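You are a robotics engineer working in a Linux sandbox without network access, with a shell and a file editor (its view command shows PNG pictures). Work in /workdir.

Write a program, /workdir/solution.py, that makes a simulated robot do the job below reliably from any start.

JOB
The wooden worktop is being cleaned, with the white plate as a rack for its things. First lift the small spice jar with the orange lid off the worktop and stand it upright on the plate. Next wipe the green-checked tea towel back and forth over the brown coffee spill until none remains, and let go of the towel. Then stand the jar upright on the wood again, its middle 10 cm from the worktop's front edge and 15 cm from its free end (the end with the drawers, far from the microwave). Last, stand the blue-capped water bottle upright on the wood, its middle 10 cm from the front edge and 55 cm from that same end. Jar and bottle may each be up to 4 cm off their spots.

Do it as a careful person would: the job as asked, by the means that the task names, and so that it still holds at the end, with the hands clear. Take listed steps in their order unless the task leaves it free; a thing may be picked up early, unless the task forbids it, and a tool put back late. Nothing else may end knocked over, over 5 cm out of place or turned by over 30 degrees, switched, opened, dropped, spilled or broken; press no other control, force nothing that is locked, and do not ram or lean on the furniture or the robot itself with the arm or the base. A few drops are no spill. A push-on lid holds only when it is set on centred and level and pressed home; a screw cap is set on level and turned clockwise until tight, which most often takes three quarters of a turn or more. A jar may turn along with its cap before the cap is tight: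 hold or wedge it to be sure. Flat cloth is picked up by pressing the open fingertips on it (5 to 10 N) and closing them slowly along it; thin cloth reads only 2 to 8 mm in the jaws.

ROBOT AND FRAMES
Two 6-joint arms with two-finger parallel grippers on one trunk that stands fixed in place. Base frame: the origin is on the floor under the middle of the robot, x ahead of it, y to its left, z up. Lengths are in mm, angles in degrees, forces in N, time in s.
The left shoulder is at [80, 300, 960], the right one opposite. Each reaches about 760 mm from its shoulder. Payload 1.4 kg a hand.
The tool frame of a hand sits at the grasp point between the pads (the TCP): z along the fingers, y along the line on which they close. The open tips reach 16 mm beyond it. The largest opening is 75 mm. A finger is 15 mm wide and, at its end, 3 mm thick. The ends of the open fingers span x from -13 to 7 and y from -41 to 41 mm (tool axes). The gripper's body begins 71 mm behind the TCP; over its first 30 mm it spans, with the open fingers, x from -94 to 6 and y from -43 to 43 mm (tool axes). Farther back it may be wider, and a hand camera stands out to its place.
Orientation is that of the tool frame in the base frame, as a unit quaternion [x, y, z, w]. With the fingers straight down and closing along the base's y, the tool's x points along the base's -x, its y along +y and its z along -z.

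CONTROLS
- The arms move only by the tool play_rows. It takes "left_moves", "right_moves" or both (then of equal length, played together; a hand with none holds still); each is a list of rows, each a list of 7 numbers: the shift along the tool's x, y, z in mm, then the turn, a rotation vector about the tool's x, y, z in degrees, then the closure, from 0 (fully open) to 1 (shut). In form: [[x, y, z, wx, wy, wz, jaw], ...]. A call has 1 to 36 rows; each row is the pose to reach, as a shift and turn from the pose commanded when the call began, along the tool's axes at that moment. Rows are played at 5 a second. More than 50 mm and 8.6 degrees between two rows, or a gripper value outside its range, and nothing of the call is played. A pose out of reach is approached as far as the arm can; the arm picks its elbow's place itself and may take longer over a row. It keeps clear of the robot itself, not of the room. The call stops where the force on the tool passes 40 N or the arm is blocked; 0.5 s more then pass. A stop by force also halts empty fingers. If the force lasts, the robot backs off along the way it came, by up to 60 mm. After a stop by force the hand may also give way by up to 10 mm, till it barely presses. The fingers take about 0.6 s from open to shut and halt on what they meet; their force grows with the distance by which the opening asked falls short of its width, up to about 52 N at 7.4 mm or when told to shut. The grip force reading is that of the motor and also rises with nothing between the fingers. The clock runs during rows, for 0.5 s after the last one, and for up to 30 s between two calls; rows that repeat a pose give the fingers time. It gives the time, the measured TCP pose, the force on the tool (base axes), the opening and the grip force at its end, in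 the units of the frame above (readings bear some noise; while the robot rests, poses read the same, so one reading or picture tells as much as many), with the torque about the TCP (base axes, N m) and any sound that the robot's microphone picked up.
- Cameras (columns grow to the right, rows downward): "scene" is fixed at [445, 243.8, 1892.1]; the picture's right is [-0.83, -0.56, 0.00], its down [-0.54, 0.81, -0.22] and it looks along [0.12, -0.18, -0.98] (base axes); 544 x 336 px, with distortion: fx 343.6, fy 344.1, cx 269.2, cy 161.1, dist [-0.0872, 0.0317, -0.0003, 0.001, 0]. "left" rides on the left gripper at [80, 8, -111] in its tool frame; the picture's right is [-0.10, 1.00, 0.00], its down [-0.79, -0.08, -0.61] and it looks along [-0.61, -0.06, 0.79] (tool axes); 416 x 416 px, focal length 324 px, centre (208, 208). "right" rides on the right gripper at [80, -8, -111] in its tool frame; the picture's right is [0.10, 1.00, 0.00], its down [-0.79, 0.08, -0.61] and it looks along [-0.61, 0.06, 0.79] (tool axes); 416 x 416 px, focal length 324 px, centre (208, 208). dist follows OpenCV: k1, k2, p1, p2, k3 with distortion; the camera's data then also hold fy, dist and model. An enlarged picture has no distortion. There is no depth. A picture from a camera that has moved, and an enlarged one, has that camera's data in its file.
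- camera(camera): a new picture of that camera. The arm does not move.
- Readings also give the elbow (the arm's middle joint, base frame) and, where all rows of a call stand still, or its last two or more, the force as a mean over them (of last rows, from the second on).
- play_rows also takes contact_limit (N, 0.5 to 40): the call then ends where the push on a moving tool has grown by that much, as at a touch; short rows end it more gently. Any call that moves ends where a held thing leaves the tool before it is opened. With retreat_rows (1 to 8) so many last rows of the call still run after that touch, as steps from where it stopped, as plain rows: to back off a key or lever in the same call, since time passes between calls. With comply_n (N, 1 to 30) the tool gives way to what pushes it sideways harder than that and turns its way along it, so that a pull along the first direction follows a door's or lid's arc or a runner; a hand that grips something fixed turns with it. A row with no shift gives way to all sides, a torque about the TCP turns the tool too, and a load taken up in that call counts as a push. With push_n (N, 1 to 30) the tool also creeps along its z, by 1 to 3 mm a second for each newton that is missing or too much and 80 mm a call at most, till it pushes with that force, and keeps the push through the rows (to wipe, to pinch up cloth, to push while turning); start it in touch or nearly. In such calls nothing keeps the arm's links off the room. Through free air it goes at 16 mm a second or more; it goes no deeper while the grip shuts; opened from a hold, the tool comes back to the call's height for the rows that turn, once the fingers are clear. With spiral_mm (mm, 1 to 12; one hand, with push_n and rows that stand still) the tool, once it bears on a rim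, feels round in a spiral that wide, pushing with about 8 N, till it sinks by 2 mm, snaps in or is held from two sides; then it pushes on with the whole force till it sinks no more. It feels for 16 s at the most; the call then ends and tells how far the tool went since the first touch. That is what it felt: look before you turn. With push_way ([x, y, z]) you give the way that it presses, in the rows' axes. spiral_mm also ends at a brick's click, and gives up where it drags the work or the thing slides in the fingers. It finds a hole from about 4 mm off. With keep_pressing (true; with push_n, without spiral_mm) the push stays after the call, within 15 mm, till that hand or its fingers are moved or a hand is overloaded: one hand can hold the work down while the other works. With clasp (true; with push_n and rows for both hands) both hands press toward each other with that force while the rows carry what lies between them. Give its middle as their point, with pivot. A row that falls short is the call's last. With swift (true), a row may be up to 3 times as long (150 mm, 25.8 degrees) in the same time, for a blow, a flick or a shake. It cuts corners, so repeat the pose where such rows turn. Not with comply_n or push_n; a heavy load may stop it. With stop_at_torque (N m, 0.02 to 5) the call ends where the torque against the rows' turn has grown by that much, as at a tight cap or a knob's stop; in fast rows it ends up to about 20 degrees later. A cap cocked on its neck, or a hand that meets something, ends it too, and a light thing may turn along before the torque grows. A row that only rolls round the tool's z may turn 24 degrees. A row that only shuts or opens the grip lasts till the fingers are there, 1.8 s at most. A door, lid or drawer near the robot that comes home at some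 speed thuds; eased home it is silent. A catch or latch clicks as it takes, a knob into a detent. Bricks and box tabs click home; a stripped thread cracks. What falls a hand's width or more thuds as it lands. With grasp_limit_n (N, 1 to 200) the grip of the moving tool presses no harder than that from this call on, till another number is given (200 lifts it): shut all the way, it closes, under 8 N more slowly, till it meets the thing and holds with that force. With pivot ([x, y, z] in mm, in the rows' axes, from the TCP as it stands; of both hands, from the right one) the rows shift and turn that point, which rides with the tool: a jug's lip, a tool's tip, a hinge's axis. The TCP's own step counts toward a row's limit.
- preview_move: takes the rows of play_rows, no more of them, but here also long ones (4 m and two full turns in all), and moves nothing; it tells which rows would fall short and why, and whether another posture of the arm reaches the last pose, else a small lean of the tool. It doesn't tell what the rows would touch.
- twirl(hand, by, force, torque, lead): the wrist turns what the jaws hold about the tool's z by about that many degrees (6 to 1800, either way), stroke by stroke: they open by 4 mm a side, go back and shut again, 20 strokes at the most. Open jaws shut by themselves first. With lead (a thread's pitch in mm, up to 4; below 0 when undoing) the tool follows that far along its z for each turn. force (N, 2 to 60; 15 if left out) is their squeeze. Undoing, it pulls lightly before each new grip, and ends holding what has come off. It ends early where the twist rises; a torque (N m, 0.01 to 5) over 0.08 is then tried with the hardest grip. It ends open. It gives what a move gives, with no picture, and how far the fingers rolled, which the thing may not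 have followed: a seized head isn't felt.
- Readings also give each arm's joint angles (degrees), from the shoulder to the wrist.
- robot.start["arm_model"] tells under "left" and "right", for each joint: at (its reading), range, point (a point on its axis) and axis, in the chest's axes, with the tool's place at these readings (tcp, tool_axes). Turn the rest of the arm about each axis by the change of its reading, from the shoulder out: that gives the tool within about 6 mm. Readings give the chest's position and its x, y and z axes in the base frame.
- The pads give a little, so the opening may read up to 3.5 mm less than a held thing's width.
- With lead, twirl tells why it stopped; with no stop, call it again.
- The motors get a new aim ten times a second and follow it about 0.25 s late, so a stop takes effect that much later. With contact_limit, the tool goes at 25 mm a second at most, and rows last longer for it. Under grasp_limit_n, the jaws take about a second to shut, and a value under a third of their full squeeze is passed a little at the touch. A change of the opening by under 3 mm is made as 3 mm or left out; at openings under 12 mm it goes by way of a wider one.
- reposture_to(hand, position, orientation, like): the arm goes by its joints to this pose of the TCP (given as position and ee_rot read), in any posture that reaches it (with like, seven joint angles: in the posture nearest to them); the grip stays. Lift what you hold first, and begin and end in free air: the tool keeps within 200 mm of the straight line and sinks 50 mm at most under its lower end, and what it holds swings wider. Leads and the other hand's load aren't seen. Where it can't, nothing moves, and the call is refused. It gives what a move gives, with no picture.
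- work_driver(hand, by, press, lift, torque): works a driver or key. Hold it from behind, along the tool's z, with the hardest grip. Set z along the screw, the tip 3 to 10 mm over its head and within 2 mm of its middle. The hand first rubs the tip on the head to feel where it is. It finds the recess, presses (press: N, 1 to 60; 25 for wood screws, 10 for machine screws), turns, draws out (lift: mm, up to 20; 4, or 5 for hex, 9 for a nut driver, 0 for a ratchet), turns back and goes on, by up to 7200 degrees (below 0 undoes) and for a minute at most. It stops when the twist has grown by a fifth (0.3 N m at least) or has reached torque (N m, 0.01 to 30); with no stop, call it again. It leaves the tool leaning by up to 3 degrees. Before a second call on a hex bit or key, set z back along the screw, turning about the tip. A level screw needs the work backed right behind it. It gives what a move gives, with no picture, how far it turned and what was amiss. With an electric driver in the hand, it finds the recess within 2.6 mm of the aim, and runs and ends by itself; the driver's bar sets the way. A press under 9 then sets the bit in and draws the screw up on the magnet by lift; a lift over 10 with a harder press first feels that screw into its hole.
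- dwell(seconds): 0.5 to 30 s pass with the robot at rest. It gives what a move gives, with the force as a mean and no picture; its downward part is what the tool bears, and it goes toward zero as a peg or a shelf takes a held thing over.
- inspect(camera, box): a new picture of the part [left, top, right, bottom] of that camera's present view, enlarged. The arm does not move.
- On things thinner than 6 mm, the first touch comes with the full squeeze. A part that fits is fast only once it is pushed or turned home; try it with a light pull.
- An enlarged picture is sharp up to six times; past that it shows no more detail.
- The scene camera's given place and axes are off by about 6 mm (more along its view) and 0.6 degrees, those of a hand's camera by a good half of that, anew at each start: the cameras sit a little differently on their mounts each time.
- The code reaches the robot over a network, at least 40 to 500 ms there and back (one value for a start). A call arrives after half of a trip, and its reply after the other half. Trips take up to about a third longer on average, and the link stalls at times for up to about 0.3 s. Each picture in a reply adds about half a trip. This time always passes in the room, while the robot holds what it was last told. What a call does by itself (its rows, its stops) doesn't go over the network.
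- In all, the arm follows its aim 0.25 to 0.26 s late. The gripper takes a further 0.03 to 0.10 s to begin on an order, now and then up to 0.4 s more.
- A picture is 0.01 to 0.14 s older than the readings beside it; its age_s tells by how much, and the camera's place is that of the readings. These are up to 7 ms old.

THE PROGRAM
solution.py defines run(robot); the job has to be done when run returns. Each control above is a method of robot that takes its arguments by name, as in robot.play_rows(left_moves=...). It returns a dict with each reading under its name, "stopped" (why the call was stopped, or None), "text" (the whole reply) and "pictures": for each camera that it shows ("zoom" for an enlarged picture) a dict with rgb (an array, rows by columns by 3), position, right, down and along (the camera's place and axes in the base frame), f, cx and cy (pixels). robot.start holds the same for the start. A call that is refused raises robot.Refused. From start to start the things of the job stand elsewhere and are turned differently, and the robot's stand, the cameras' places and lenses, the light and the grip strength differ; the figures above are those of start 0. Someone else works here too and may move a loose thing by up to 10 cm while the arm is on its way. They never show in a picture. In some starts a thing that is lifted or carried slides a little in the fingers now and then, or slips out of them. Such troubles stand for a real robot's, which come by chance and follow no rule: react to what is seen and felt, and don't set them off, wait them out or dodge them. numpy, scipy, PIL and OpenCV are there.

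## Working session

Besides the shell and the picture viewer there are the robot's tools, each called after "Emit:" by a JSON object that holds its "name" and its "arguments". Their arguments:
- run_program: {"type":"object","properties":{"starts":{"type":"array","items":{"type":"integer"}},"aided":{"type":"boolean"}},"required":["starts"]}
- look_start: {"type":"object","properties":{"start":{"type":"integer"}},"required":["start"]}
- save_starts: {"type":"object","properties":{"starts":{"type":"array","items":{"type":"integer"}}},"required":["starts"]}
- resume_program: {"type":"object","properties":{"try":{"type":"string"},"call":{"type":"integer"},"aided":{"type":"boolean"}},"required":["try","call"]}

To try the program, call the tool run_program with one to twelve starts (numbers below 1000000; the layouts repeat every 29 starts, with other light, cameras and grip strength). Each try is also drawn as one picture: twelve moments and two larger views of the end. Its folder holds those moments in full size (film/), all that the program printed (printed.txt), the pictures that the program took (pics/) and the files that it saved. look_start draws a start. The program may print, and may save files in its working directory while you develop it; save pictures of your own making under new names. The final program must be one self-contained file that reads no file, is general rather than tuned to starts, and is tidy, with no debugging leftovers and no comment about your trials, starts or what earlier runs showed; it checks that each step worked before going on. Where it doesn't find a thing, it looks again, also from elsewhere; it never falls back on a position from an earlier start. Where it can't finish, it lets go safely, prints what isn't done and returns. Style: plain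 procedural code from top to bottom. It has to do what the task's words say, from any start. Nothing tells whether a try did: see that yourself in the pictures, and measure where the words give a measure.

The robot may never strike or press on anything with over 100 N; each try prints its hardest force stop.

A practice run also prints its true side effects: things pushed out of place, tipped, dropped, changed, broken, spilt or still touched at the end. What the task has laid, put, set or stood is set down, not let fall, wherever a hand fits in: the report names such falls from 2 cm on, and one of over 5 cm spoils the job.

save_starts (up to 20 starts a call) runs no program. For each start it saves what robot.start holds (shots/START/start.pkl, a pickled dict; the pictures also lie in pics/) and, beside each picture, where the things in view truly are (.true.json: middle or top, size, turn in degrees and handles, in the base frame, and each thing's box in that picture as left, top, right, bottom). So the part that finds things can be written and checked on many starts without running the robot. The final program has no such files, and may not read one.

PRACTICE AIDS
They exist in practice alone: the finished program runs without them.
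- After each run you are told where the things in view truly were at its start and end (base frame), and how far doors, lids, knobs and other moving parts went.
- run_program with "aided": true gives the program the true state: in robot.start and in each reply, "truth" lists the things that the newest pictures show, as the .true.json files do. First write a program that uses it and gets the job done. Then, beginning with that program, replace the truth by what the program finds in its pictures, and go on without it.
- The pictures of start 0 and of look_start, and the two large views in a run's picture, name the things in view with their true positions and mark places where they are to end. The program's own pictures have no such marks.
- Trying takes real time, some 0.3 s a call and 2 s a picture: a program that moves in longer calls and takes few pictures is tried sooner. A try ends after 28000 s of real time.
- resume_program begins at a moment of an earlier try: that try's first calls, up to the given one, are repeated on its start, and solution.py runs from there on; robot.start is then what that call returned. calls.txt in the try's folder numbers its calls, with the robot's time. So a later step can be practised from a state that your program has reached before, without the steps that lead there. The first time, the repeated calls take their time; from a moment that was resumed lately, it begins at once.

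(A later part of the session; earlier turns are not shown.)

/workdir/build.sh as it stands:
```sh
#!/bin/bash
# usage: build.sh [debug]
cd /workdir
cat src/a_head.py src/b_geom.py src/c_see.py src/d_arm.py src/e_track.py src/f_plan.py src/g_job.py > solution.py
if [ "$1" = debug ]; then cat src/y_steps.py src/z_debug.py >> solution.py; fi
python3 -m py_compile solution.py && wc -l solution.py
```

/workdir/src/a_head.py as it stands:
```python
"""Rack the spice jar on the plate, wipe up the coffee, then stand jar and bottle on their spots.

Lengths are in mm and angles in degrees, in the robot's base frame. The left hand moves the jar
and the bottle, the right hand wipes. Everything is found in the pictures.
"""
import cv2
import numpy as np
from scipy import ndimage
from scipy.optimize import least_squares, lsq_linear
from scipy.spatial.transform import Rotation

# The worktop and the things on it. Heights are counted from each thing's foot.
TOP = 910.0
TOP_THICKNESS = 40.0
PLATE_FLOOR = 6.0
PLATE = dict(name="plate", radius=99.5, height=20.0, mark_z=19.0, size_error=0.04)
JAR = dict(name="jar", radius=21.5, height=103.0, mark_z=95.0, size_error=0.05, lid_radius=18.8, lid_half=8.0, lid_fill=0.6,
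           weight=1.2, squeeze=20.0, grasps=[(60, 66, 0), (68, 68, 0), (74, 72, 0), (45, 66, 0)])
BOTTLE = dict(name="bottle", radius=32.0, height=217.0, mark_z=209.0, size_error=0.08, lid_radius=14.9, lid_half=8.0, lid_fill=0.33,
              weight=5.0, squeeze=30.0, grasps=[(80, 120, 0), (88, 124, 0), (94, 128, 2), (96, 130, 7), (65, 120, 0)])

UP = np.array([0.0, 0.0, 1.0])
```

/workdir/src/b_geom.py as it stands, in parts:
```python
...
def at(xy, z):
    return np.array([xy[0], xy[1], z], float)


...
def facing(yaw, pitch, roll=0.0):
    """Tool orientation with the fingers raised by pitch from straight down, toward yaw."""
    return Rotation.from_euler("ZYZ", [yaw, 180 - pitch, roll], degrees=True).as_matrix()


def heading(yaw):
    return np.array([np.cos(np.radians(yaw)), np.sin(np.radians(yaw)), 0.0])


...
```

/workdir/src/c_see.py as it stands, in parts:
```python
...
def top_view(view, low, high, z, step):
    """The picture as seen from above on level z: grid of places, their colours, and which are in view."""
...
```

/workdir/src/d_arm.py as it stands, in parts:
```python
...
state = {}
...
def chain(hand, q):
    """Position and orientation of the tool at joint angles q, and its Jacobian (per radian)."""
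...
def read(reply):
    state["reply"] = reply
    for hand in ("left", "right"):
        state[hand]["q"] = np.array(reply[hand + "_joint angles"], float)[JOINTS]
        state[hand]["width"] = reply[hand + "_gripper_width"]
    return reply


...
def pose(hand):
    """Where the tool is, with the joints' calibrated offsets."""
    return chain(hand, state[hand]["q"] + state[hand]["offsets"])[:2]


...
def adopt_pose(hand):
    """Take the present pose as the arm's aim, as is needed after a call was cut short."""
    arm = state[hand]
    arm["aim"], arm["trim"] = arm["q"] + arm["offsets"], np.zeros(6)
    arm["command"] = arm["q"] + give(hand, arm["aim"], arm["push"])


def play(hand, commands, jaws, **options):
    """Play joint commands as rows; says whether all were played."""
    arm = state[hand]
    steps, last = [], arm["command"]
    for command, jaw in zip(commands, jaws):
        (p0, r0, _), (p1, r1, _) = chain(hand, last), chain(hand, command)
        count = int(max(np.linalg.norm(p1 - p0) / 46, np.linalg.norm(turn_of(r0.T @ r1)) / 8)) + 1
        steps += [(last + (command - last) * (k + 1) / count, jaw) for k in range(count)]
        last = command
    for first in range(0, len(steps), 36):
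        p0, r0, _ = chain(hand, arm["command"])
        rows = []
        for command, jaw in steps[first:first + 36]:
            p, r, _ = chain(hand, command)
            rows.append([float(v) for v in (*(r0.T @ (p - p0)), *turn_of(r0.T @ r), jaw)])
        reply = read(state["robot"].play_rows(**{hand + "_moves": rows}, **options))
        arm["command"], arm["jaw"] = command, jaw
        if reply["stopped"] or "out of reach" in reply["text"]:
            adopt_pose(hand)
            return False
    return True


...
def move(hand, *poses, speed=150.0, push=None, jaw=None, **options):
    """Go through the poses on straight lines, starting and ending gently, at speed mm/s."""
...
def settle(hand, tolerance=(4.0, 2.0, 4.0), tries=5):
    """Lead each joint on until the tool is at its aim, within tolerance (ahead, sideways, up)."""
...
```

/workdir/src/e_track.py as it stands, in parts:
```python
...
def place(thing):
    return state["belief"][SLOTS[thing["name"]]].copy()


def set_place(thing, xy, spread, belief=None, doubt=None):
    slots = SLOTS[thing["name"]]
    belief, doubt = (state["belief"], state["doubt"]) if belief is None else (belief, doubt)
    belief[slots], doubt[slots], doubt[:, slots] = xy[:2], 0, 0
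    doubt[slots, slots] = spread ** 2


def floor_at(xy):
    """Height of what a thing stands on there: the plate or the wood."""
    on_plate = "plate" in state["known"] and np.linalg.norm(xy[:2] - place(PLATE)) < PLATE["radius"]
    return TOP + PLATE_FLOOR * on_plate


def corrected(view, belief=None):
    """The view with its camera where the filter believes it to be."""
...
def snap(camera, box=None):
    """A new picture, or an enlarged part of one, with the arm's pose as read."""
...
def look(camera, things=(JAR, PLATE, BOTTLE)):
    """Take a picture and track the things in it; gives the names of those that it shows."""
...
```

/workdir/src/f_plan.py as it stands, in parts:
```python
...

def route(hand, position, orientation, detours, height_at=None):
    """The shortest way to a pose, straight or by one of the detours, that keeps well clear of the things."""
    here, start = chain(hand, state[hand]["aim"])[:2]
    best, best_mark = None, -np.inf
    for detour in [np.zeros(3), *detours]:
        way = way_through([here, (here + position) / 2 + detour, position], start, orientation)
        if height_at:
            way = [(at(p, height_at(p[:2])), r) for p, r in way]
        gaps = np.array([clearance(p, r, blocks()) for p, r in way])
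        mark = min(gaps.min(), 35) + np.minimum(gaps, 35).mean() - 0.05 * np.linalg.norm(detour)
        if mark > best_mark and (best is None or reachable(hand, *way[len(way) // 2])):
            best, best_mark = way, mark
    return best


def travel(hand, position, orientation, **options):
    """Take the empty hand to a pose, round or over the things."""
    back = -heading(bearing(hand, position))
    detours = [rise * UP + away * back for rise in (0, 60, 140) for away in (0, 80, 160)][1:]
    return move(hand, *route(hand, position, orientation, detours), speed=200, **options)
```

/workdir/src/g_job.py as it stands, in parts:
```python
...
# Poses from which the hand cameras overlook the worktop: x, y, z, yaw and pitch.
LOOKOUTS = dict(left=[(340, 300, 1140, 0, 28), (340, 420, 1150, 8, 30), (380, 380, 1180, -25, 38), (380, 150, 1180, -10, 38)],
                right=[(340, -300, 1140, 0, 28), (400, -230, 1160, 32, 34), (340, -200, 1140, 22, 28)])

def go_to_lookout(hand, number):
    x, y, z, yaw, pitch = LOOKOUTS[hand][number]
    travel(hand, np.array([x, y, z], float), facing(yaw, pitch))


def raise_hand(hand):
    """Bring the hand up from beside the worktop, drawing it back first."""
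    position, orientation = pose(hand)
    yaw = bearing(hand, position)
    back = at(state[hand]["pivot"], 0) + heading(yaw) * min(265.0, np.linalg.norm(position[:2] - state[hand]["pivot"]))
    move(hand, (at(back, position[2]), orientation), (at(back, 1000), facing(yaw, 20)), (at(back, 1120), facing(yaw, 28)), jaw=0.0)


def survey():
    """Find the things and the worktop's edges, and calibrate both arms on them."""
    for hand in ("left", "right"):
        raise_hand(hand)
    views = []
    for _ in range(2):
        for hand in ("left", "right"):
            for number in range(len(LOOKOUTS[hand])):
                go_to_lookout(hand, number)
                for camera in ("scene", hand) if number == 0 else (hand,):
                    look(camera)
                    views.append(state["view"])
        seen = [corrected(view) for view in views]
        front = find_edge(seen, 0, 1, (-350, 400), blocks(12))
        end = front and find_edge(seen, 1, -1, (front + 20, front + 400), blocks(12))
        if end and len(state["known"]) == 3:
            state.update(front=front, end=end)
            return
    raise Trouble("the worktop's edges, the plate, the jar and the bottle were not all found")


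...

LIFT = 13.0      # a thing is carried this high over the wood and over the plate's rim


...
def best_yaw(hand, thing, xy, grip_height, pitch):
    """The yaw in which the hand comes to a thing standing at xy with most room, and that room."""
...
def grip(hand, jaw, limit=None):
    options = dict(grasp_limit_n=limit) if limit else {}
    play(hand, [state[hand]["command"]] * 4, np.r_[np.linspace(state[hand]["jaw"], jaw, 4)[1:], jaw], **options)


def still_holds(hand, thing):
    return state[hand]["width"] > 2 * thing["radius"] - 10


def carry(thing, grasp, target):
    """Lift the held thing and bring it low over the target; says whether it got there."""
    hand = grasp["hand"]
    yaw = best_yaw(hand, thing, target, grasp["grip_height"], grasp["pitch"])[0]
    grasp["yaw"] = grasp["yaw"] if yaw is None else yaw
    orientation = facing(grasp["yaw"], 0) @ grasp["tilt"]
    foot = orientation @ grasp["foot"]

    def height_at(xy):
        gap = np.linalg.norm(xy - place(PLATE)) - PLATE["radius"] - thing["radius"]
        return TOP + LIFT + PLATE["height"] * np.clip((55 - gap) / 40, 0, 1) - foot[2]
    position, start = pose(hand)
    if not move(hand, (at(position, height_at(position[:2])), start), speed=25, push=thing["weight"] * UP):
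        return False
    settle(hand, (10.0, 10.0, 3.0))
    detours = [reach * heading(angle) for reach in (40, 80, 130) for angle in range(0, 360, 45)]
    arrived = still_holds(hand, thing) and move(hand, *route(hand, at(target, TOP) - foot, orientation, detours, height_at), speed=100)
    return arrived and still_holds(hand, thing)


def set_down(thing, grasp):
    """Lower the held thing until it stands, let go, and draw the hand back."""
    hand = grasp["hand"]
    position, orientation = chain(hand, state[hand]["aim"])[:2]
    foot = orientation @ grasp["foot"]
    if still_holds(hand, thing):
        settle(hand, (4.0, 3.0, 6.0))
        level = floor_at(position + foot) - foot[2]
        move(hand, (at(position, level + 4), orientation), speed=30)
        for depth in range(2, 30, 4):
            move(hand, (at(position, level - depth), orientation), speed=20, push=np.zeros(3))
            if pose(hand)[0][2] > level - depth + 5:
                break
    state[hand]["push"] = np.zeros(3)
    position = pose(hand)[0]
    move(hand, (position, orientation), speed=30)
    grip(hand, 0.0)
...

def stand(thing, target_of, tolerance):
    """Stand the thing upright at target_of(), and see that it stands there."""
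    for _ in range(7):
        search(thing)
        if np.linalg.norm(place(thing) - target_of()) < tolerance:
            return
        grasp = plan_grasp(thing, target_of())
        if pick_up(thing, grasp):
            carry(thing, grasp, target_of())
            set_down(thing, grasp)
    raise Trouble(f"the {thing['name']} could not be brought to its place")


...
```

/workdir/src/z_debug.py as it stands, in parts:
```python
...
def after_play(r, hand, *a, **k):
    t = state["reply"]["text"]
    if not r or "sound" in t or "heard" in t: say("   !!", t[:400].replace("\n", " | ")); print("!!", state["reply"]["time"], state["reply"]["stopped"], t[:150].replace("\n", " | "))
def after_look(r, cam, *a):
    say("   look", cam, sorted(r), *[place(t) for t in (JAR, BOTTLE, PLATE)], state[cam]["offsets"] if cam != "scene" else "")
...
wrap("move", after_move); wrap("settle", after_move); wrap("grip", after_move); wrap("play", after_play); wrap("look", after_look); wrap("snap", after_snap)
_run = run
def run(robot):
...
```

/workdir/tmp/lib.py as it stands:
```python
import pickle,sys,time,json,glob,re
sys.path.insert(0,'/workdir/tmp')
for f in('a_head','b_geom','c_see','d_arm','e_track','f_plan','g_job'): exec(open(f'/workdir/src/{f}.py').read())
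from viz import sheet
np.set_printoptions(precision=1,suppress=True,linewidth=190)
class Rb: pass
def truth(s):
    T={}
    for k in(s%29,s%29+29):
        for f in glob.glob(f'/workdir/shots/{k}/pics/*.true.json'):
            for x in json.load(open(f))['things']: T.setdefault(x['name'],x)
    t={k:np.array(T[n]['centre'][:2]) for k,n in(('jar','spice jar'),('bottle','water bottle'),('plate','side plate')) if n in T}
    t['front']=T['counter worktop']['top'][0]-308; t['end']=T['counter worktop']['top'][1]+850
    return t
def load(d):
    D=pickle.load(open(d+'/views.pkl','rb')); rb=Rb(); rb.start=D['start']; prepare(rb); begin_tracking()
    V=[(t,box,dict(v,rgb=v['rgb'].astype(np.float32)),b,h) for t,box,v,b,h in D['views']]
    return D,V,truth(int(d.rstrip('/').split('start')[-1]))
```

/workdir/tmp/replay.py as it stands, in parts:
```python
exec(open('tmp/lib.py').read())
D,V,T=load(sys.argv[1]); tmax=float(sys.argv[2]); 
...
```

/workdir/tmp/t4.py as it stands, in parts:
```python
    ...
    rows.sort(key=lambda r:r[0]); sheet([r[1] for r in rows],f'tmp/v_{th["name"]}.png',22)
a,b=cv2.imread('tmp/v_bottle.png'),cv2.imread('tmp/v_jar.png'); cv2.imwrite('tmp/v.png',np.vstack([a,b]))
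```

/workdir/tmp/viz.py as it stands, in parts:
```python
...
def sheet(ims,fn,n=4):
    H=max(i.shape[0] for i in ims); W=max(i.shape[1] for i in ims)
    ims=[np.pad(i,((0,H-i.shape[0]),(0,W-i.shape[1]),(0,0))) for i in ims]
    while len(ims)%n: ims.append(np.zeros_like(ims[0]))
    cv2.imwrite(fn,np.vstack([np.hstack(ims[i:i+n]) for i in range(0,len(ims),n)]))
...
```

```bash
cd /workdir && python3 - <<'EOF'
s=open('src/d_arm.py').read()
s=s.replace('''        if reply["stopped"] or "out of reach" in reply["text"]:
            adopt_pose(hand)
''','''        if reply["stopped"] or "out of reach" in reply["text"]:
            if "now the measured one" in reply["text"]:
                arm["push"] = np.zeros(3)
            adopt_pose(hand)
''')
open('src/d_arm.py','w').write(s)

s=open('src/f_plan.py').read()
s=s.replace("def route(hand, position, orientation, detours, height_at=None):","def route(hand, position, orientation, detours):")
s=s.replace('''        if height_at:
            way = [(at(p, height_at(p[:2])), r) for p, r in way]
''','')
open('src/f_plan.py','w').write(s)

s=open('src/g_job.py').read()
a=s.index("LOOKOUTS = "); b=s.index("def raise_hand")
s=s[:a]+'''LOOKOUTS = dict(left=[(340, 300, 1140, 0, 28), (340, 420, 1150, 8, 30), (380, 380, 1170, -25, 38), (380, 150, 1170, -10, 38)],
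                right=[(340, -300, 1140, 0, 28), (420, -260, 1160, 32, 38), (360, -170, 1150, 18, 32)])


def facing_toward(position, target):
    """Orientation in which the hand camera sees target below the fingertips."""
    way = target - position
    yaw = np.degrees(np.arctan2(way[1], way[0]))
    return facing(yaw, np.clip(np.degrees(np.arctan2(np.hypot(*way[:2]) + 135, 20 - way[2])) - 16, 36, 70))


def go_to_lookout(hand, number, target=None):
    x, y, z, yaw, pitch = LOOKOUTS[hand][number]
    position = np.array([x, y, z], float)
    travel(hand, position, facing(yaw, pitch) if target is None else facing_toward(position, target))


'''+s[b:]
s=s.replace('''    for hand in ("left", "right"):
        raise_hand(hand)
''','''    look("scene")
    for hand in ("left", "right"):
        raise_hand(hand)
''')
s=s.replace('''                go_to_lookout(hand, number)
                for camera in''','''                aimed = hand == "right" and number > 0 and "plate" in state["known"]
                go_to_lookout(hand, number, at(place(PLATE), TOP + 60) if aimed else None)
                for camera in''')
s=s.replace('''                go_to_lookout(hand, number)
                if look(hand, [thing])''','''                go_to_lookout(hand, number, None if forget else at(place(thing), TOP + thing["mark_z"]))
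                if look(hand, [thing])''')
s=s.replace('''LIFT = 13.0      # a thing is carried this high over the wood and over the plate's rim
''','''LIFT = 35.0      # a thing is carried this high over the wood, which clears the plate's rim
''')
a=s.index("def carry("); b=s.index("def stand(")
s=s[:a]+'''def carry(thing, grasp, target):
    """Lift the held thing and bring it over the target, stopping where it slips."""
    hand = grasp["hand"]
    position, start = pose(hand)
    level = TOP + LIFT - (start @ grasp["foot"])[2]
    if not move(hand, (at(position, level), start), speed=25, push=thing["weight"] * UP):
        return
    if not settle(hand, (10.0, 10.0, 3.0)) and state["reply"]["stopped"]:
        return
    yaw = best_yaw(hand, thing, target, grasp["grip_height"], grasp["pitch"])[0]
    orientation = facing(grasp["yaw"] if yaw is None else yaw, 0) @ grasp["tilt"]
    detours = [reach * heading(angle) for reach in (40, 80, 130) for angle in range(0, 360, 45)]
    if move(hand, *route(hand, at(target - (orientation @ grasp["foot"])[:2], level), orientation, detours), speed=50):
        settle(hand, (4.0, 3.0, 6.0))


def set_down(thing, grasp):
    """Lower the thing in small steps until it stands, let go, and draw the hand back."""
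    hand = grasp["hand"]
    position, orientation = chain(hand, state[hand]["aim"])[:2]
    foot = orientation @ grasp["foot"]
    lowest = floor_at(position + foot) - foot[2] - 15
    while still_holds(hand, thing) and position[2] > lowest and pose(hand)[0][2] < position[2] + 6:
        position = position - 5 * UP
        if not move(hand, (position, orientation), speed=25):
            position = pose(hand)[0]
    position = at(position, pose(hand)[0][2])
    move(hand, (position - 2 * UP, orientation), speed=25, push=np.zeros(3))
    grip(hand, 0.0)
    state["held"] = None
    set_place(thing, position + foot, 8.0)
    yaw = np.degrees(np.arctan2(orientation[1, 2], orientation[0, 2]))
    move(hand, (position - (thing["radius"] + 85) * (heading(yaw) - 0.3 * UP), orientation), speed=70)


'''+s[b:]
open('src/g_job.py','w').write(s)
s=open('src/a_head.py').read()
s=s.replace("squeeze=20.0, grasps=[(60, 66, 0), (68, 68, 0), (74, 72, 0), (45, 66, 0)]","squeeze=35.0, grasps=[(58, 58, 0), (66, 64, 0), (74, 70, 0), (45, 58, 0)]")
open('src/a_head.py','w').write(s)
s=open('src/z_debug.py').read()
s=s.replace('''_run = run''','''_carry, _set_down = carry, set_down
def carry(thing, grasp, target):
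    snap(grasp["hand"]); _carry(thing, grasp, target); snap(grasp["hand"])
_run = run''')
s=s.replace('''print("!!", state["reply"]["time"], state["reply"]["stopped"], t[:150].replace("\\n", " | "))''','''print("!!", state["reply"]["time"], state["held"] and state["held"]["name"], (state["reply"]["stopped"] or t[t.find("chest axes"):][60:])[:70])''')
open('src/z_debug.py','w').write(s)
EOF
grep -n "sound\|heard" -o runs/010_start1/log.txt | head -3; ./build.sh debug
```

```text
1082 solution.py
```

Emit:
{"name": "run_program", "arguments": {"starts": [0,1,2,3]}}

```text
start 0: the program ran to its end; ended at 503 s after 300 calls; force stops 0; side effects: none; picture: runs/012_start0/film.png
truly, at the start (base frame, mm): spice jar middle [583.0, 183.0, 960.0], turned 92.0 degrees; side plate middle [762.0, 110.0, 920.0], turned 0.0 degrees; tea towel middle [710.0, -284.0, 913.0], its own corners [[569.0, -386.0, 911.0], [575.0, -384.0, 913.0], [575.0, -384.0, 915.0], [571.0, -377.0, 917.0]], 26% lying open; counter worktop top [838.0, -370.0, 910.0], turned -90.0 degrees; water bottle middle [787.0, 90.0, 1023.0], turned 0.0 degrees; lid middle [583.0, 183.0, 1004.0], turned 92.0 degrees; top counter drawer middle [774.0, 128.0, 778.0], slid to 0.0 (shut 0.0, open 475.0); left counter cupboard door middle [577.0, -454.0, 510.0], turned to 0.0 degrees (shut 0.0, open 94.0)
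truly, at the end (base frame, mm): spice jar middle [636.0, 333.0, 960.0], turned 97.0 degrees; side plate middle [762.0, 110.0, 920.0], turned 0.0 degrees; tea towel middle [680.0, -236.0, 918.0], its own corners [[598.0, -376.0, 912.0], [598.0, -363.0, 913.0], [591.0, -367.0, 914.0], [590.0, -361.0, 916.0]], 21% lying open; counter worktop top [838.0, -370.0, 910.0], turned -90.0 degrees; water bottle middle [632.0, -67.0, 1016.0], turned -18.0 degrees; lid middle [632.0, -67.0, 1120.0], turned -18.0 degrees; lid middle [636.0, 333.0, 1004.0], turned 97.0 degrees
truly, parts that move: top counter drawer slides from 0 (shut) to 475 (open) mm: 0 at the start, 0 to 0 on the way, 0 at the end; left counter cupboard door turns from 0 (shut) to 94 (open) degrees: 0 at the start, 0 to 0 on the way, 0 at the end; second counter drawer slides from 0 (shut) to 475 (open) mm: 0 at the start, 0 to 0 on the way, 0 at the end
front/end 535.5645822706026 480.2202627751943 [633.7 333.6] [629.4 -65.3] [764.8 112. ]

start 1: the program ran to its end; ended at 604 s after 300 calls; force stops 0; side effects: none; picture: runs/012_start1/film.png
truly, at the start (base frame, mm): spice jar middle [597.0, 257.0, 960.0], turned 115.0 degrees; side plate middle [687.0, 110.0, 920.0], turned 0.0 degrees; tea towel middle [710.0, -284.0, 913.0], its own corners [[569.0, -386.0, 911.0], [575.0, -384.0, 913.0], [575.0, -384.0, 915.0], [571.0, -377.0, 917.0]], 26% lying open; counter worktop top [838.0, -370.0, 910.0], turned -90.0 degrees; water bottle middle [712.0, 90.0, 1023.0], turned 0.0 degrees; lid middle [597.0, 257.0, 1004.0], turned 115.0 degrees; top counter drawer middle [774.0, 128.0, 778.0], slid to 0.0 (shut 0.0, open 475.0); left counter cupboard door middle [577.0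, -454.0, 510.0], turned to 0.0 degrees (shut 0.0, open 94.0); lid middle [712.0, 90.0, 1126.0], turned 0.0 degrees
truly, at the end (base frame, mm): spice jar middle [638.0, 325.0, 960.0], turned 123.0 degrees; side plate middle [687.0, 110.0, 920.0], turned 0.0 degrees; tea towel middle [679.0, -230.0, 918.0], its own corners [[606.0, -374.0, 911.0], [613.0, -370.0, 913.0], [608.0, -375.0, 914.0], [603.0, -370.0, 917.0]], 21% lying open; counter worktop top [838.0, -370.0, 910.0], turned -90.0 degrees; water bottle middle [712.0, 90.0, 1023.0], turned 0.0 degrees; lid middle [712.0, 90.0, 1126.0], turned 0.0 degrees; lid middle [638.0, 325.0, 1004.0], turned 123.0 degrees; top counter drawer middle [774.0, 128.0, 778.0], slid to 0.0 (shut 0.0, open 475.0)
truly, parts that move: top counter drawer slides from 0 (shut) to 475 (open) mm: 0 at the start, 0 to 0 on the way, 0 at the end; left counter cupboard door turns from 0 (shut) to 94 (open) degrees: 0 at the start, 0 to 0 on the way, 0 at the end; second counter drawer slides from 0 (shut) to 475 (open) mm: 0 at the start, 0 to 0 on the way, 0 at the end
Not done: the bottle could not be brought to its place
front/end 524.6399096515049 486.0166737360822 [627.4 334.8] [701.6 100.9] [678.6 119.7]

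start 2: the program ran to its end; ended at 385 s after 243 calls; force stops 0; side effects: none; picture: runs/012_start2/film.png
truly, at the start (base frame, mm): spice jar middle [605.0, 254.0, 960.0], turned 102.0 degrees; side plate middle [754.0, 160.0, 920.0], turned 0.0 degrees; tea towel middle [660.0, -234.0, 913.0], its own corners [[519.0, -336.0, 911.0], [525.0, -334.0, 913.0], [525.0, -334.0, 915.0], [521.0, -327.0, 917.0]], 26% lying open; counter worktop top [788.0, -320.0, 910.0], turned -90.0 degrees; water bottle middle [779.0, 140.0, 1023.0], turned 0.0 degrees; lid middle [605.0, 254.0, 1004.0], turned 102.0 degrees; top counter drawer middle [724.0, 178.0, 778.0], slid to 0.0 (shut 0.0, open 475.0); left counter cupboard door middle [527.0, -404.0, 510.0], turned to 0.0 degrees (shut 0.0, open 94.0); second counter drawer middle [724.0, 178.0, 634.0], slid to 0.0 (shut 0.0, open 475.0)
truly, at the end (base frame, mm): spice jar middle [586.0, 373.0, 960.0], turned 103.0 degrees; side plate middle [754.0, 160.0, 920.0], turned 0.0 degrees; tea towel middle [631.0, -170.0, 918.0], its own corners [[585.0, -325.0, 911.0], [571.0, -315.0, 913.0], [563.0, -317.0, 914.0], [556.0, -311.0, 917.0]], 21% lying open; counter worktop top [788.0, -320.0, 910.0], turned -90.0 degrees; water bottle middle [557.0, -8.0, 1016.0], turned -19.0 degrees; lid middle [557.0, -8.0, 1120.0], turned -19.0 degrees; lid middle [586.0, 373.0, 1004.0], turned 103.0 degrees
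truly, parts that move: top counter drawer slides from 0 (shut) to 475 (open) mm: 0 at the start, 0 to 0 on the way, 0 at the end; left counter cupboard door turns from 0 (shut) to 94 (open) degrees: 0 at the start, 0 to 0 on the way, 0 at the end; second counter drawer slides from 0 (shut) to 475 (open) mm: 0 at the start, 0 to 0 on the way, 0 at the end
front/end 477.6637384081151 534.9502387026394 [579. 382.] [563.6  -8.1] [753.8 166.5]

start 3: the program ran to its end; ended at 419 s after 231 calls; force stops 0; side effects: none; picture: runs/012_start3/film.png
truly, at the start (base frame, mm): spice jar middle [553.0, 180.0, 960.0], turned -97.0 degrees; side plate middle [690.0, 110.0, 920.0], turned 0.0 degrees; tea towel middle [660.0, -284.0, 913.0], its own corners [[519.0, -386.0, 911.0], [525.0, -384.0, 913.0], [525.0, -384.0, 915.0], [521.0, -377.0, 917.0]], 26% lying open; counter worktop top [788.0, -370.0, 910.0], turned -90.0 degrees; water bottle middle [715.0, 90.0, 1023.0], turned 0.0 degrees; lid middle [553.0, 180.0, 1004.0], turned -97.0 degrees; top counter drawer middle [724.0, 128.0, 778.0], slid to 0.0 (shut 0.0, open 475.0); left counter cupboard door middle [527.0, -454.0, 510.0], turned to 0.0 degrees (shut 0.0, open 94.0); second counter drawer middle [724.0, 128.0, 634.0], slid to 0.0 (shut 0.0, open 475.0)
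truly, at the end (base frame, mm): spice jar middle [587.0, 331.0, 960.0], turned -68.0 degrees; side plate middle [690.0, 110.0, 920.0], turned 0.0 degrees; tea towel middle [638.0, -215.0, 917.0], its own corners [[578.0, -369.0, 911.0], [580.0, -361.0, 913.0], [578.0, -362.0, 915.0], [568.0, -356.0, 917.0]], 21% lying open; counter worktop top [788.0, -370.0, 910.0], turned -90.0 degrees; water bottle middle [567.0, -56.0, 1016.0], turned -19.0 degrees; lid middle [567.0, -56.0, 1120.0], turned -19.0 degrees; lid middle [587.0, 331.0, 1004.0], turned -68.0 degrees
truly, parts that move: top counter drawer slides from 0 (shut) to 475 (open) mm: 0 at the start, 0 to 0 on the way, 0 at the end; left counter cupboard door turns from 0 (shut) to 94 (open) degrees: 0 at the start, 0 to 0 on the way, 0 at the end; second counter drawer slides from 0 (shut) to 475 (open) mm: 0 at the start, 0 to 0 on the way, 0 at the end
front/end 486.3538828237818 489.4089735734581 [590.2 337.9] [577.2 -52. ] [704.6 115.8]
```

```bash
cd /workdir && ls runs | tail -5 && grep -n "bottle" runs/012_start1/log.txt | grep -v "look " | head -8 | cut -c1-150; awk '/> search bottle/{f=1} f' runs/012_start1/log.txt | head -40 | cut -c1-170; echo; awk '/> pick_up jar/{f=1} f' runs/012_start1/log.txt | head -48 | cut -c1-170
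```

```text
011_start1
012_start0
012_start1
012_start2
012_start3
205: 406.0 > search bottle
209: 406.0 > plan_grasp bottle [624.6 -64. ]
211: 406.0 > pick_up bottle {'hand': 'left', 'yaw': -17.2, 'pitch': 80, 'grip_height': 120, 'short': 0}
229: 436.4 > search bottle
232: 436.4 > plan_grasp bottle [624.6 -64. ]
234: 436.4 > pick_up bottle {'hand': 'left', 'yaw': -17.2, 'pitch': 80, 'grip_height': 120, 'short': 0}
252: 467.2 > search bottle
255: 467.2 > plan_grasp bottle [624.6 -64. ]
 406.0 > search bottle
 406.0    look left [] [627.7 335.4] [703.4 100. ] [680.5 119.5] [-0.7  0.3  0.2  3.3  0.3 -6.7]
 406.0    look scene ['bottle'] [627.7 335.4] [703.3 100.1] [680.5 119.6] 
 406.0 < search None
 406.0 > plan_grasp bottle [624.6 -64. ]
 406.0 < plan_grasp {'hand': 'left', 'yaw': -17.2, 'pitch': 80, 'grip_height': 120, 'short': 0}
 406.0 > pick_up bottle {'hand': 'left', 'yaw': -17.2, 'pitch': 80, 'grip_height': 120, 'short': 0}
 410.9    mv l True aim [ 529.5  154.1 1090.6] err [-0.1 -2.   1.2] [-0.4 -0.2 -0.2] F [-2.2, 0.1, -1.0] w 74.9 0.1  
 410.9    look left ['bottle'] [627.8 335.3] [703.1 100.2] [680.3 119.6] [-0.7  0.3  0.2  3.3  0.2 -6.7]
 414.2    mv l True aim [ 591.4  134.9 1071.1] err [-1.4 -3.   0.9] [-0.4 -0.2 -0.3] F [-5.1, 1.4, -1.5] w 74.9 0.0  
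 414.2    look left ['bottle'] [627.8 335. ] [703.3 100.3] [680.3 119.5] [-0.6  0.2  0.2  3.3  0.2 -6.7]
 417.3    mv l True aim [ 639.3  120.2 1056.1] err [-1.4 -5.6  2.6] [-0.3 -0.5 -0.7] F [-2.1, 0.9, 1.2] w 74.9 0.1  
 420.2    mv l True aim [ 639.3  120.2 1056.1] err [-0.3 -0.8 -0.9] [0.1 0.3 0.2] F [-4.2, 2.7, -3.0] w 74.9 0.0  
 420.2    look left [] [627.8 335. ] [703.3 100.3] [680.3 119.5] [-0.6  0.2  0.2  3.3  0.2 -6.7]
 420.2    look scene ['bottle'] [627.8 335. ] [703.3 100.4] [680.3 119.5] 
 423.6    mv l True aim [ 639.3  120.2 1056.1] err [-0.3 -0.8 -0.9] [0.1 0.3 0.2] F [-3.2, 2.0, -1.3] w 74.9 0.1  
 423.6    mv l True aim [ 639.3  120.2 1056.1] err [-0.3 -0.8 -0.9] [0.1 0.3 0.2] F [-3.2, 2.0, -1.3] w 74.9 0.1  
 423.6    look left [] [627.8 335. ] [703.3 100.3] [680.3 119.5] [-0.6  0.2  0.2  3.3  0.2 -6.7]
 427.0    mv l True aim [ 703.3  100.3 1036. ] err [-0.3 -2.2  2.6] [-0.  -0.   0.1] F [-5.9, 2.0, -0.7] w 74.9 0.0  
 428.5    mv l True aim [ 703.3  100.3 1036. ] err [ 0.2  0.5 -1.1] [-0.   0.2  0.1] F [1.0, -1.1, 1.4] w 74.9 0.1  
 431.3    mv l None aim [ 703.3  100.3 1036. ] err [ 1.3  3.  -1.8] [0.  0.2 0.1] F [-4.7, 1.6, 0.4] w 54.3 29.1  
 433.4    mv l None aim [ 703.3  100.3 1036. ] err [ 1.2  3.  -2.3] [0.  0.2 0.1] F [0.7, -0.3, 1.4] w 74.9 0.0  
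 436.4    mv l True aim [ 598.2  133.  1069. ] err [ 0.6  2.9 -2.5] [ 0.   0.3 -0. ] F [5.4, -2.3, 0.5] w 74.9 0.0  
 436.4 < pick_up False
 436.4 > search bottle
 436.4    look left ['bottle'] [627.8 334.9] [703.  100.4] [680.2 119.5] [-0.6  0.3  0.2  3.3  0.1 -6.8]
 436.4 < search None
 436.4 > plan_grasp bottle [624.6 -64. ]
 436.4 < plan_grasp {'hand': 'left', 'yaw': -17.2, 'pitch': 80, 'grip_height': 120, 'short': 0}
 436.4 > pick_up bottle {'hand': 'left', 'yaw': -17.2, 'pitch': 80, 'grip_height': 120, 'short': 0}
 439.1    mv l True aim [ 529.2  154.3 1090.6] err [ 1.   2.1 -3.1] [ 0.   0.3 -0.2] F [4.8, -1.6, 0.9] w 74.9 0.1  
 439.1    look left ['bottle'] [627.8 334.9] [703.2 100.4] [680.2 119.5] [-0.6  0.2  0.3  3.4  0.2 -6.8]
 442.5    mv l True aim [ 591.4  135.1 1071.1] err [ 1.6  3.1 -0.9] [0.  0.1 0.3] F [-4.9, 1.3, -0.6] w 74.9 0.0  
 442.5    look left ['bottle'] [627.7 334.9] [703.1 100.5] [680.1 119.5] [-0.5  0.2  0.3  3.3  0.2 -6.8]
 445.6    mv l True aim [ 639.1  120.3 1056.1] err [0.6 2.4 2.7] [-0.3 -0.6 -0. ] F [-4.7, 1.3, -0.6] w 74.9 0.0  
 447.2    mv l True aim [ 639.1  120.3 1056.1] err [ 0.6 -0.5 -1.4] [0.1 0.3 0. ] F [-8.3, 3.8, -2.5] w 74.9 0.1  
 447.2    look left [] [627.7 334.9] [703.1 100.5] [680.1 119.5] [-0.5  0.2  0.3  3.3  0.2 -6.8]
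 447.2    look scene ['bottle'] [627.7 334.9] [703.1 100.5] [680.1 119.5] 
 450.6    mv l True aim [ 639.1  120.3 1056.1] err [ 0.5 -0.8 -1.4] [ 0.1  0.3 -0. ] F [-4.9, 2.4, -0.7] w 74.9 0.1  
 450.6    mv l True aim [ 639.1  120.3 1056.1] err [ 0.5 -0.8 -1.4] [ 0.1  0.3 -0. ] F [-4.9, 2.4, -0.7] w 74.9 0.1  

  32.0 > pick_up jar {'hand': 'left', 'yaw': -3.8, 'pitch': 58, 'grip_height': 58, 'short': 0}
  36.7    mv l True aim [ 419.2  275.9 1019.4] err [-1.5  3.2  2.7] [-0.1 -0.3  0.1] F [4.5, -0.6, 3.8] w 74.9 0.1  
  36.7    look left ['jar'] [587.8 266. ] [702.9  99.6] [679.9 118.9] [-0.3 -0.1  0.5  3.1  0.7 -6.1]
  39.9    mv l True aim [481.6 273.1 999.9] err [ 0.6  2.1 -0.3] [-0.2  0.1  0.1] F [1.2, -1.3, 0.5] w 74.9 0.0  
  39.9    look left ['jar'] [587.7 266.1] [702.8  99.8] [679.9 119.1] [-0.2 -0.   0.5  3.1  0.8 -6.1]
  43.0    mv l True aim [531.3 269.9 984.9] err [-0.3  2.  -0.3] [-0.3  0.   0.1] F [-5.6, -0.6, -2.1] w 74.9 0.2  
  44.5    mv l True aim [531.3 269.9 984.9] err [2.1 1.  3. ] [ 0.2 -0.5  0. ] F [0.2, 0.2, 1.5] w 74.9 0.2  
  44.5    look left ['jar'] [587.7 265.9] [702.5  99.3] [679.6 118.6] [-0.4  0.   0.5  3.1  0.6 -6.4]
  47.0    mv l True aim [531.3 269.6 985. ] err [3.  0.4 3.7] [ 0.3 -0.8 -0.2] F [-0.9, 0.8, 0.9] w 74.9 0.1  
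  47.0    mv l True aim [531.3 269.6 985. ] err [3.  0.4 3.7] [ 0.3 -0.8 -0.2] F [-0.9, 0.8, 0.9] w 74.9 0.1  
  47.0    look left ['jar'] [587.7 265.9] [702.4  99.3] [679.5 118.6] [-0.5  0.1  0.4  3.2  0.6 -6.4]
  50.4    mv l True aim [587.7 265.9 968. ] err [ 1.2 -1.1  1.7] [ 0.4 -0.6 -0.3] F [-5.9, 0.3, -0.8] w 74.9 0.0  
  50.4    mv l True aim [587.7 265.9 968. ] err [ 1.2 -1.1  1.7] [ 0.4 -0.6 -0.3] F [-5.9, 0.3, -0.8] w 74.9 0.0  
  53.4    mv l None aim [587.7 265.9 968. ] err [ 1.3 -0.3  1.7] [ 0.6 -0.6 -0. ] F [-3.9, -0.5, -1.1] w 42.1 30.7  
  53.4 < pick_up True
  53.4 > carry jar {'hand': 'left', 'yaw': -3.8, 'pitch': 58, 'grip_height': 58, 'short': 0} [645.  144.3]
  57.2    mv l True aim [ 588.9  265.6 1004.7] err [-0.7 -0.3 -4.7] [0.2 0.8 0.1] F [0.7, -0.1, -4.0] w 42.1 30.6  
  58.7    mv l True aim [ 588.9  265.6 1004.7] err [ 0.  -1.8  0.1] [ 0.1 -0.  -0.3] F [-0.1, 0.9, -4.1] w 42.1 30.4  
  63.2    mv l True aim [ 646.2  143.8 1004.7] err [-0.9 -2.1 -0.2] [-0.1  0.4 -0.1] F [-5.3, 1.9, -2.5] w 42.1 30.7  
  63.2    mv l True aim [ 646.2  143.8 1004.7] err [-0.9 -2.1 -0.2] [-0.1  0.4 -0.1] F [-5.3, 1.9, -2.5] w 42.1 30.7  
  63.2 < carry None
  63.2 > set_down jar {'hand': 'left', 'yaw': -3.8, 'pitch': 58, 'grip_height': 58, 'short': 0}
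  65.9    mv l True aim [646.2 143.8 999.7] err [-0.7 -2.2  0.6] [-0.1  0.4 -0.1] F [0.1, 0.5, 0.9] w 42.1 30.7  
  67.7    mv l True aim [646.2 143.8 994.7] err [-1.  -2.  -3.8] [ 0.   0.5 -0.1] F [2.5, -0.2, 0.3] w 42.1 31.1  
  69.6    mv l True aim [646.2 143.8 989.7] err [-1.4 -1.9 -3.6] [ 0.   0.5 -0.1] F [1.3, -1.2, 0.5] w 42.1 30.5  
  71.4    mv l True aim [646.2 143.8 984.7] err [-1.6 -1.8 -4.2] [ 0.   0.5 -0.1] F [-1.0, 0.3, 0.4] w 42.1 30.4  
  73.3    mv l True aim [646.2 143.8 979.7] err [-0.5 -2.1 -1.6] [-0.1 -0.1 -0.1] F [1.3, 0.1, 0.7] w 42.1 30.9  
  75.1    mv l True aim [646.2 143.8 974.7] err [ 1.  -2.5  3. ] [-0.3 -0.5 -0.1] F [-0.4, -0.7, 2.2] w 42.1 30.7  
  77.0    mv l True aim [646.2 143.8 969.7] err [ 3.1 -3.1  8.3] [-0.5 -1.4 -0.1] F [1.9, 0.8, 2.4] w 42.1 30.5  
  78.8    mv l True aim [646.2 143.8 975.9] err [ 2.5 -2.9  1.4] [-0.4 -1.2 -0.2] F [-2.5, 0.6, -0.6] w 42.1 30.3  
  81.2    mv l None aim [646.2 143.8 975.9] err [-1.3 -1.8 -2.1] [ 0.   0.2 -0.2] F [-4.5, 0.9, -1.4] w 74.9 0.0  
  84.3    mv l True aim [ 543.1  170.6 1009.9] err [-2.6 -1.2 -3.9] [ 0.1  0.5 -0.4] F [6.3, -2.0, 1.0] w 74.9 0.1  
  84.3 < set_down None
  84.3 > search jar
  84.3    look left ['jar'] [644.7 142.6] [703.2 100.2] [680.3 119.6] [-0.6  0.1  0.4  3.4  0.6 -6.5]
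  84.3 < search None
  84.3 > locate_spill
  87.6    mv r True aim [ 360. -170. 1150.] err [-0.8  0.1 -0.7] [-0.1  0.4  0.2] F [0.3, -1.8, -1.1] w 74.9 0.0  
  87.6 < locate_spill arr(1087, 2)
  92.3    mv l True aim [ 367.4   52.2 1172.6] err [-1.5  0.8 -2.5] [0.4 0.3 0.3] F [4.8, -4.8, 7.4] w 74.9 0.0  
  92.3 > take_towel
  97.7    mv r True aim [ 340. -300. 1140.] err [-3.4 -0.8 -2.3] [0.2 0.7 0.2] F [3.0, 0.8, 1.7] w 74.9 0.0  
  97.7 > pinch_point view
  97.7 < pinch_point [ 608.6 -229. ]
 101.1    mv r True aim [ 479.7 -245.7 1060. ] err [1.3 2.9 0.4] [ 0.3 -0.3  0. ] F [-3.9, -0.5, -2.8] w 74.9 0.0  
 101.1 > pinch_point view
 101.1 < pinch_point [ 623.6 -265. ]
 103.6    mv r True aim [ 493.9 -273.1 1060. ] err [ 1.  -0.4 -0.6] [0.  0.  0.1] F [-4.6, 0.8, -3.2] w 74.9 0.0  
```

```bash
cd /workdir && cat > tmp/wipes.py <<'EOF'
exec(open('tmp/lib.py').read())
ims=[]
for d in sys.argv[1:]:
    D,V,T=load(d); row=[]
    for t,box,v,b,held in V:
        if not box: continue
        w=corrected(v,b)
        pl,c,seen=top_view(w,(T['front']+10,T['end']-700),(T['front']+200,T['end']-470),910,1.0)
        im=c[::-1,::-1,::-1].astype(np.uint8).copy(); cv2.putText(im,'%s %s %d'%(d.split('start')[-1],v['camera'],t),(2,12),0,.45,(255,0,0),1); row.append(im)
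    row=row[-8:]; ims+=row+[0*row[0]]*(8-len(row))
sheet(ims,'tmp/v.png',8)
EOF
python3 tmp/wipes.py runs/012_start{0,1,2,3}
```

```text
(no output)
```

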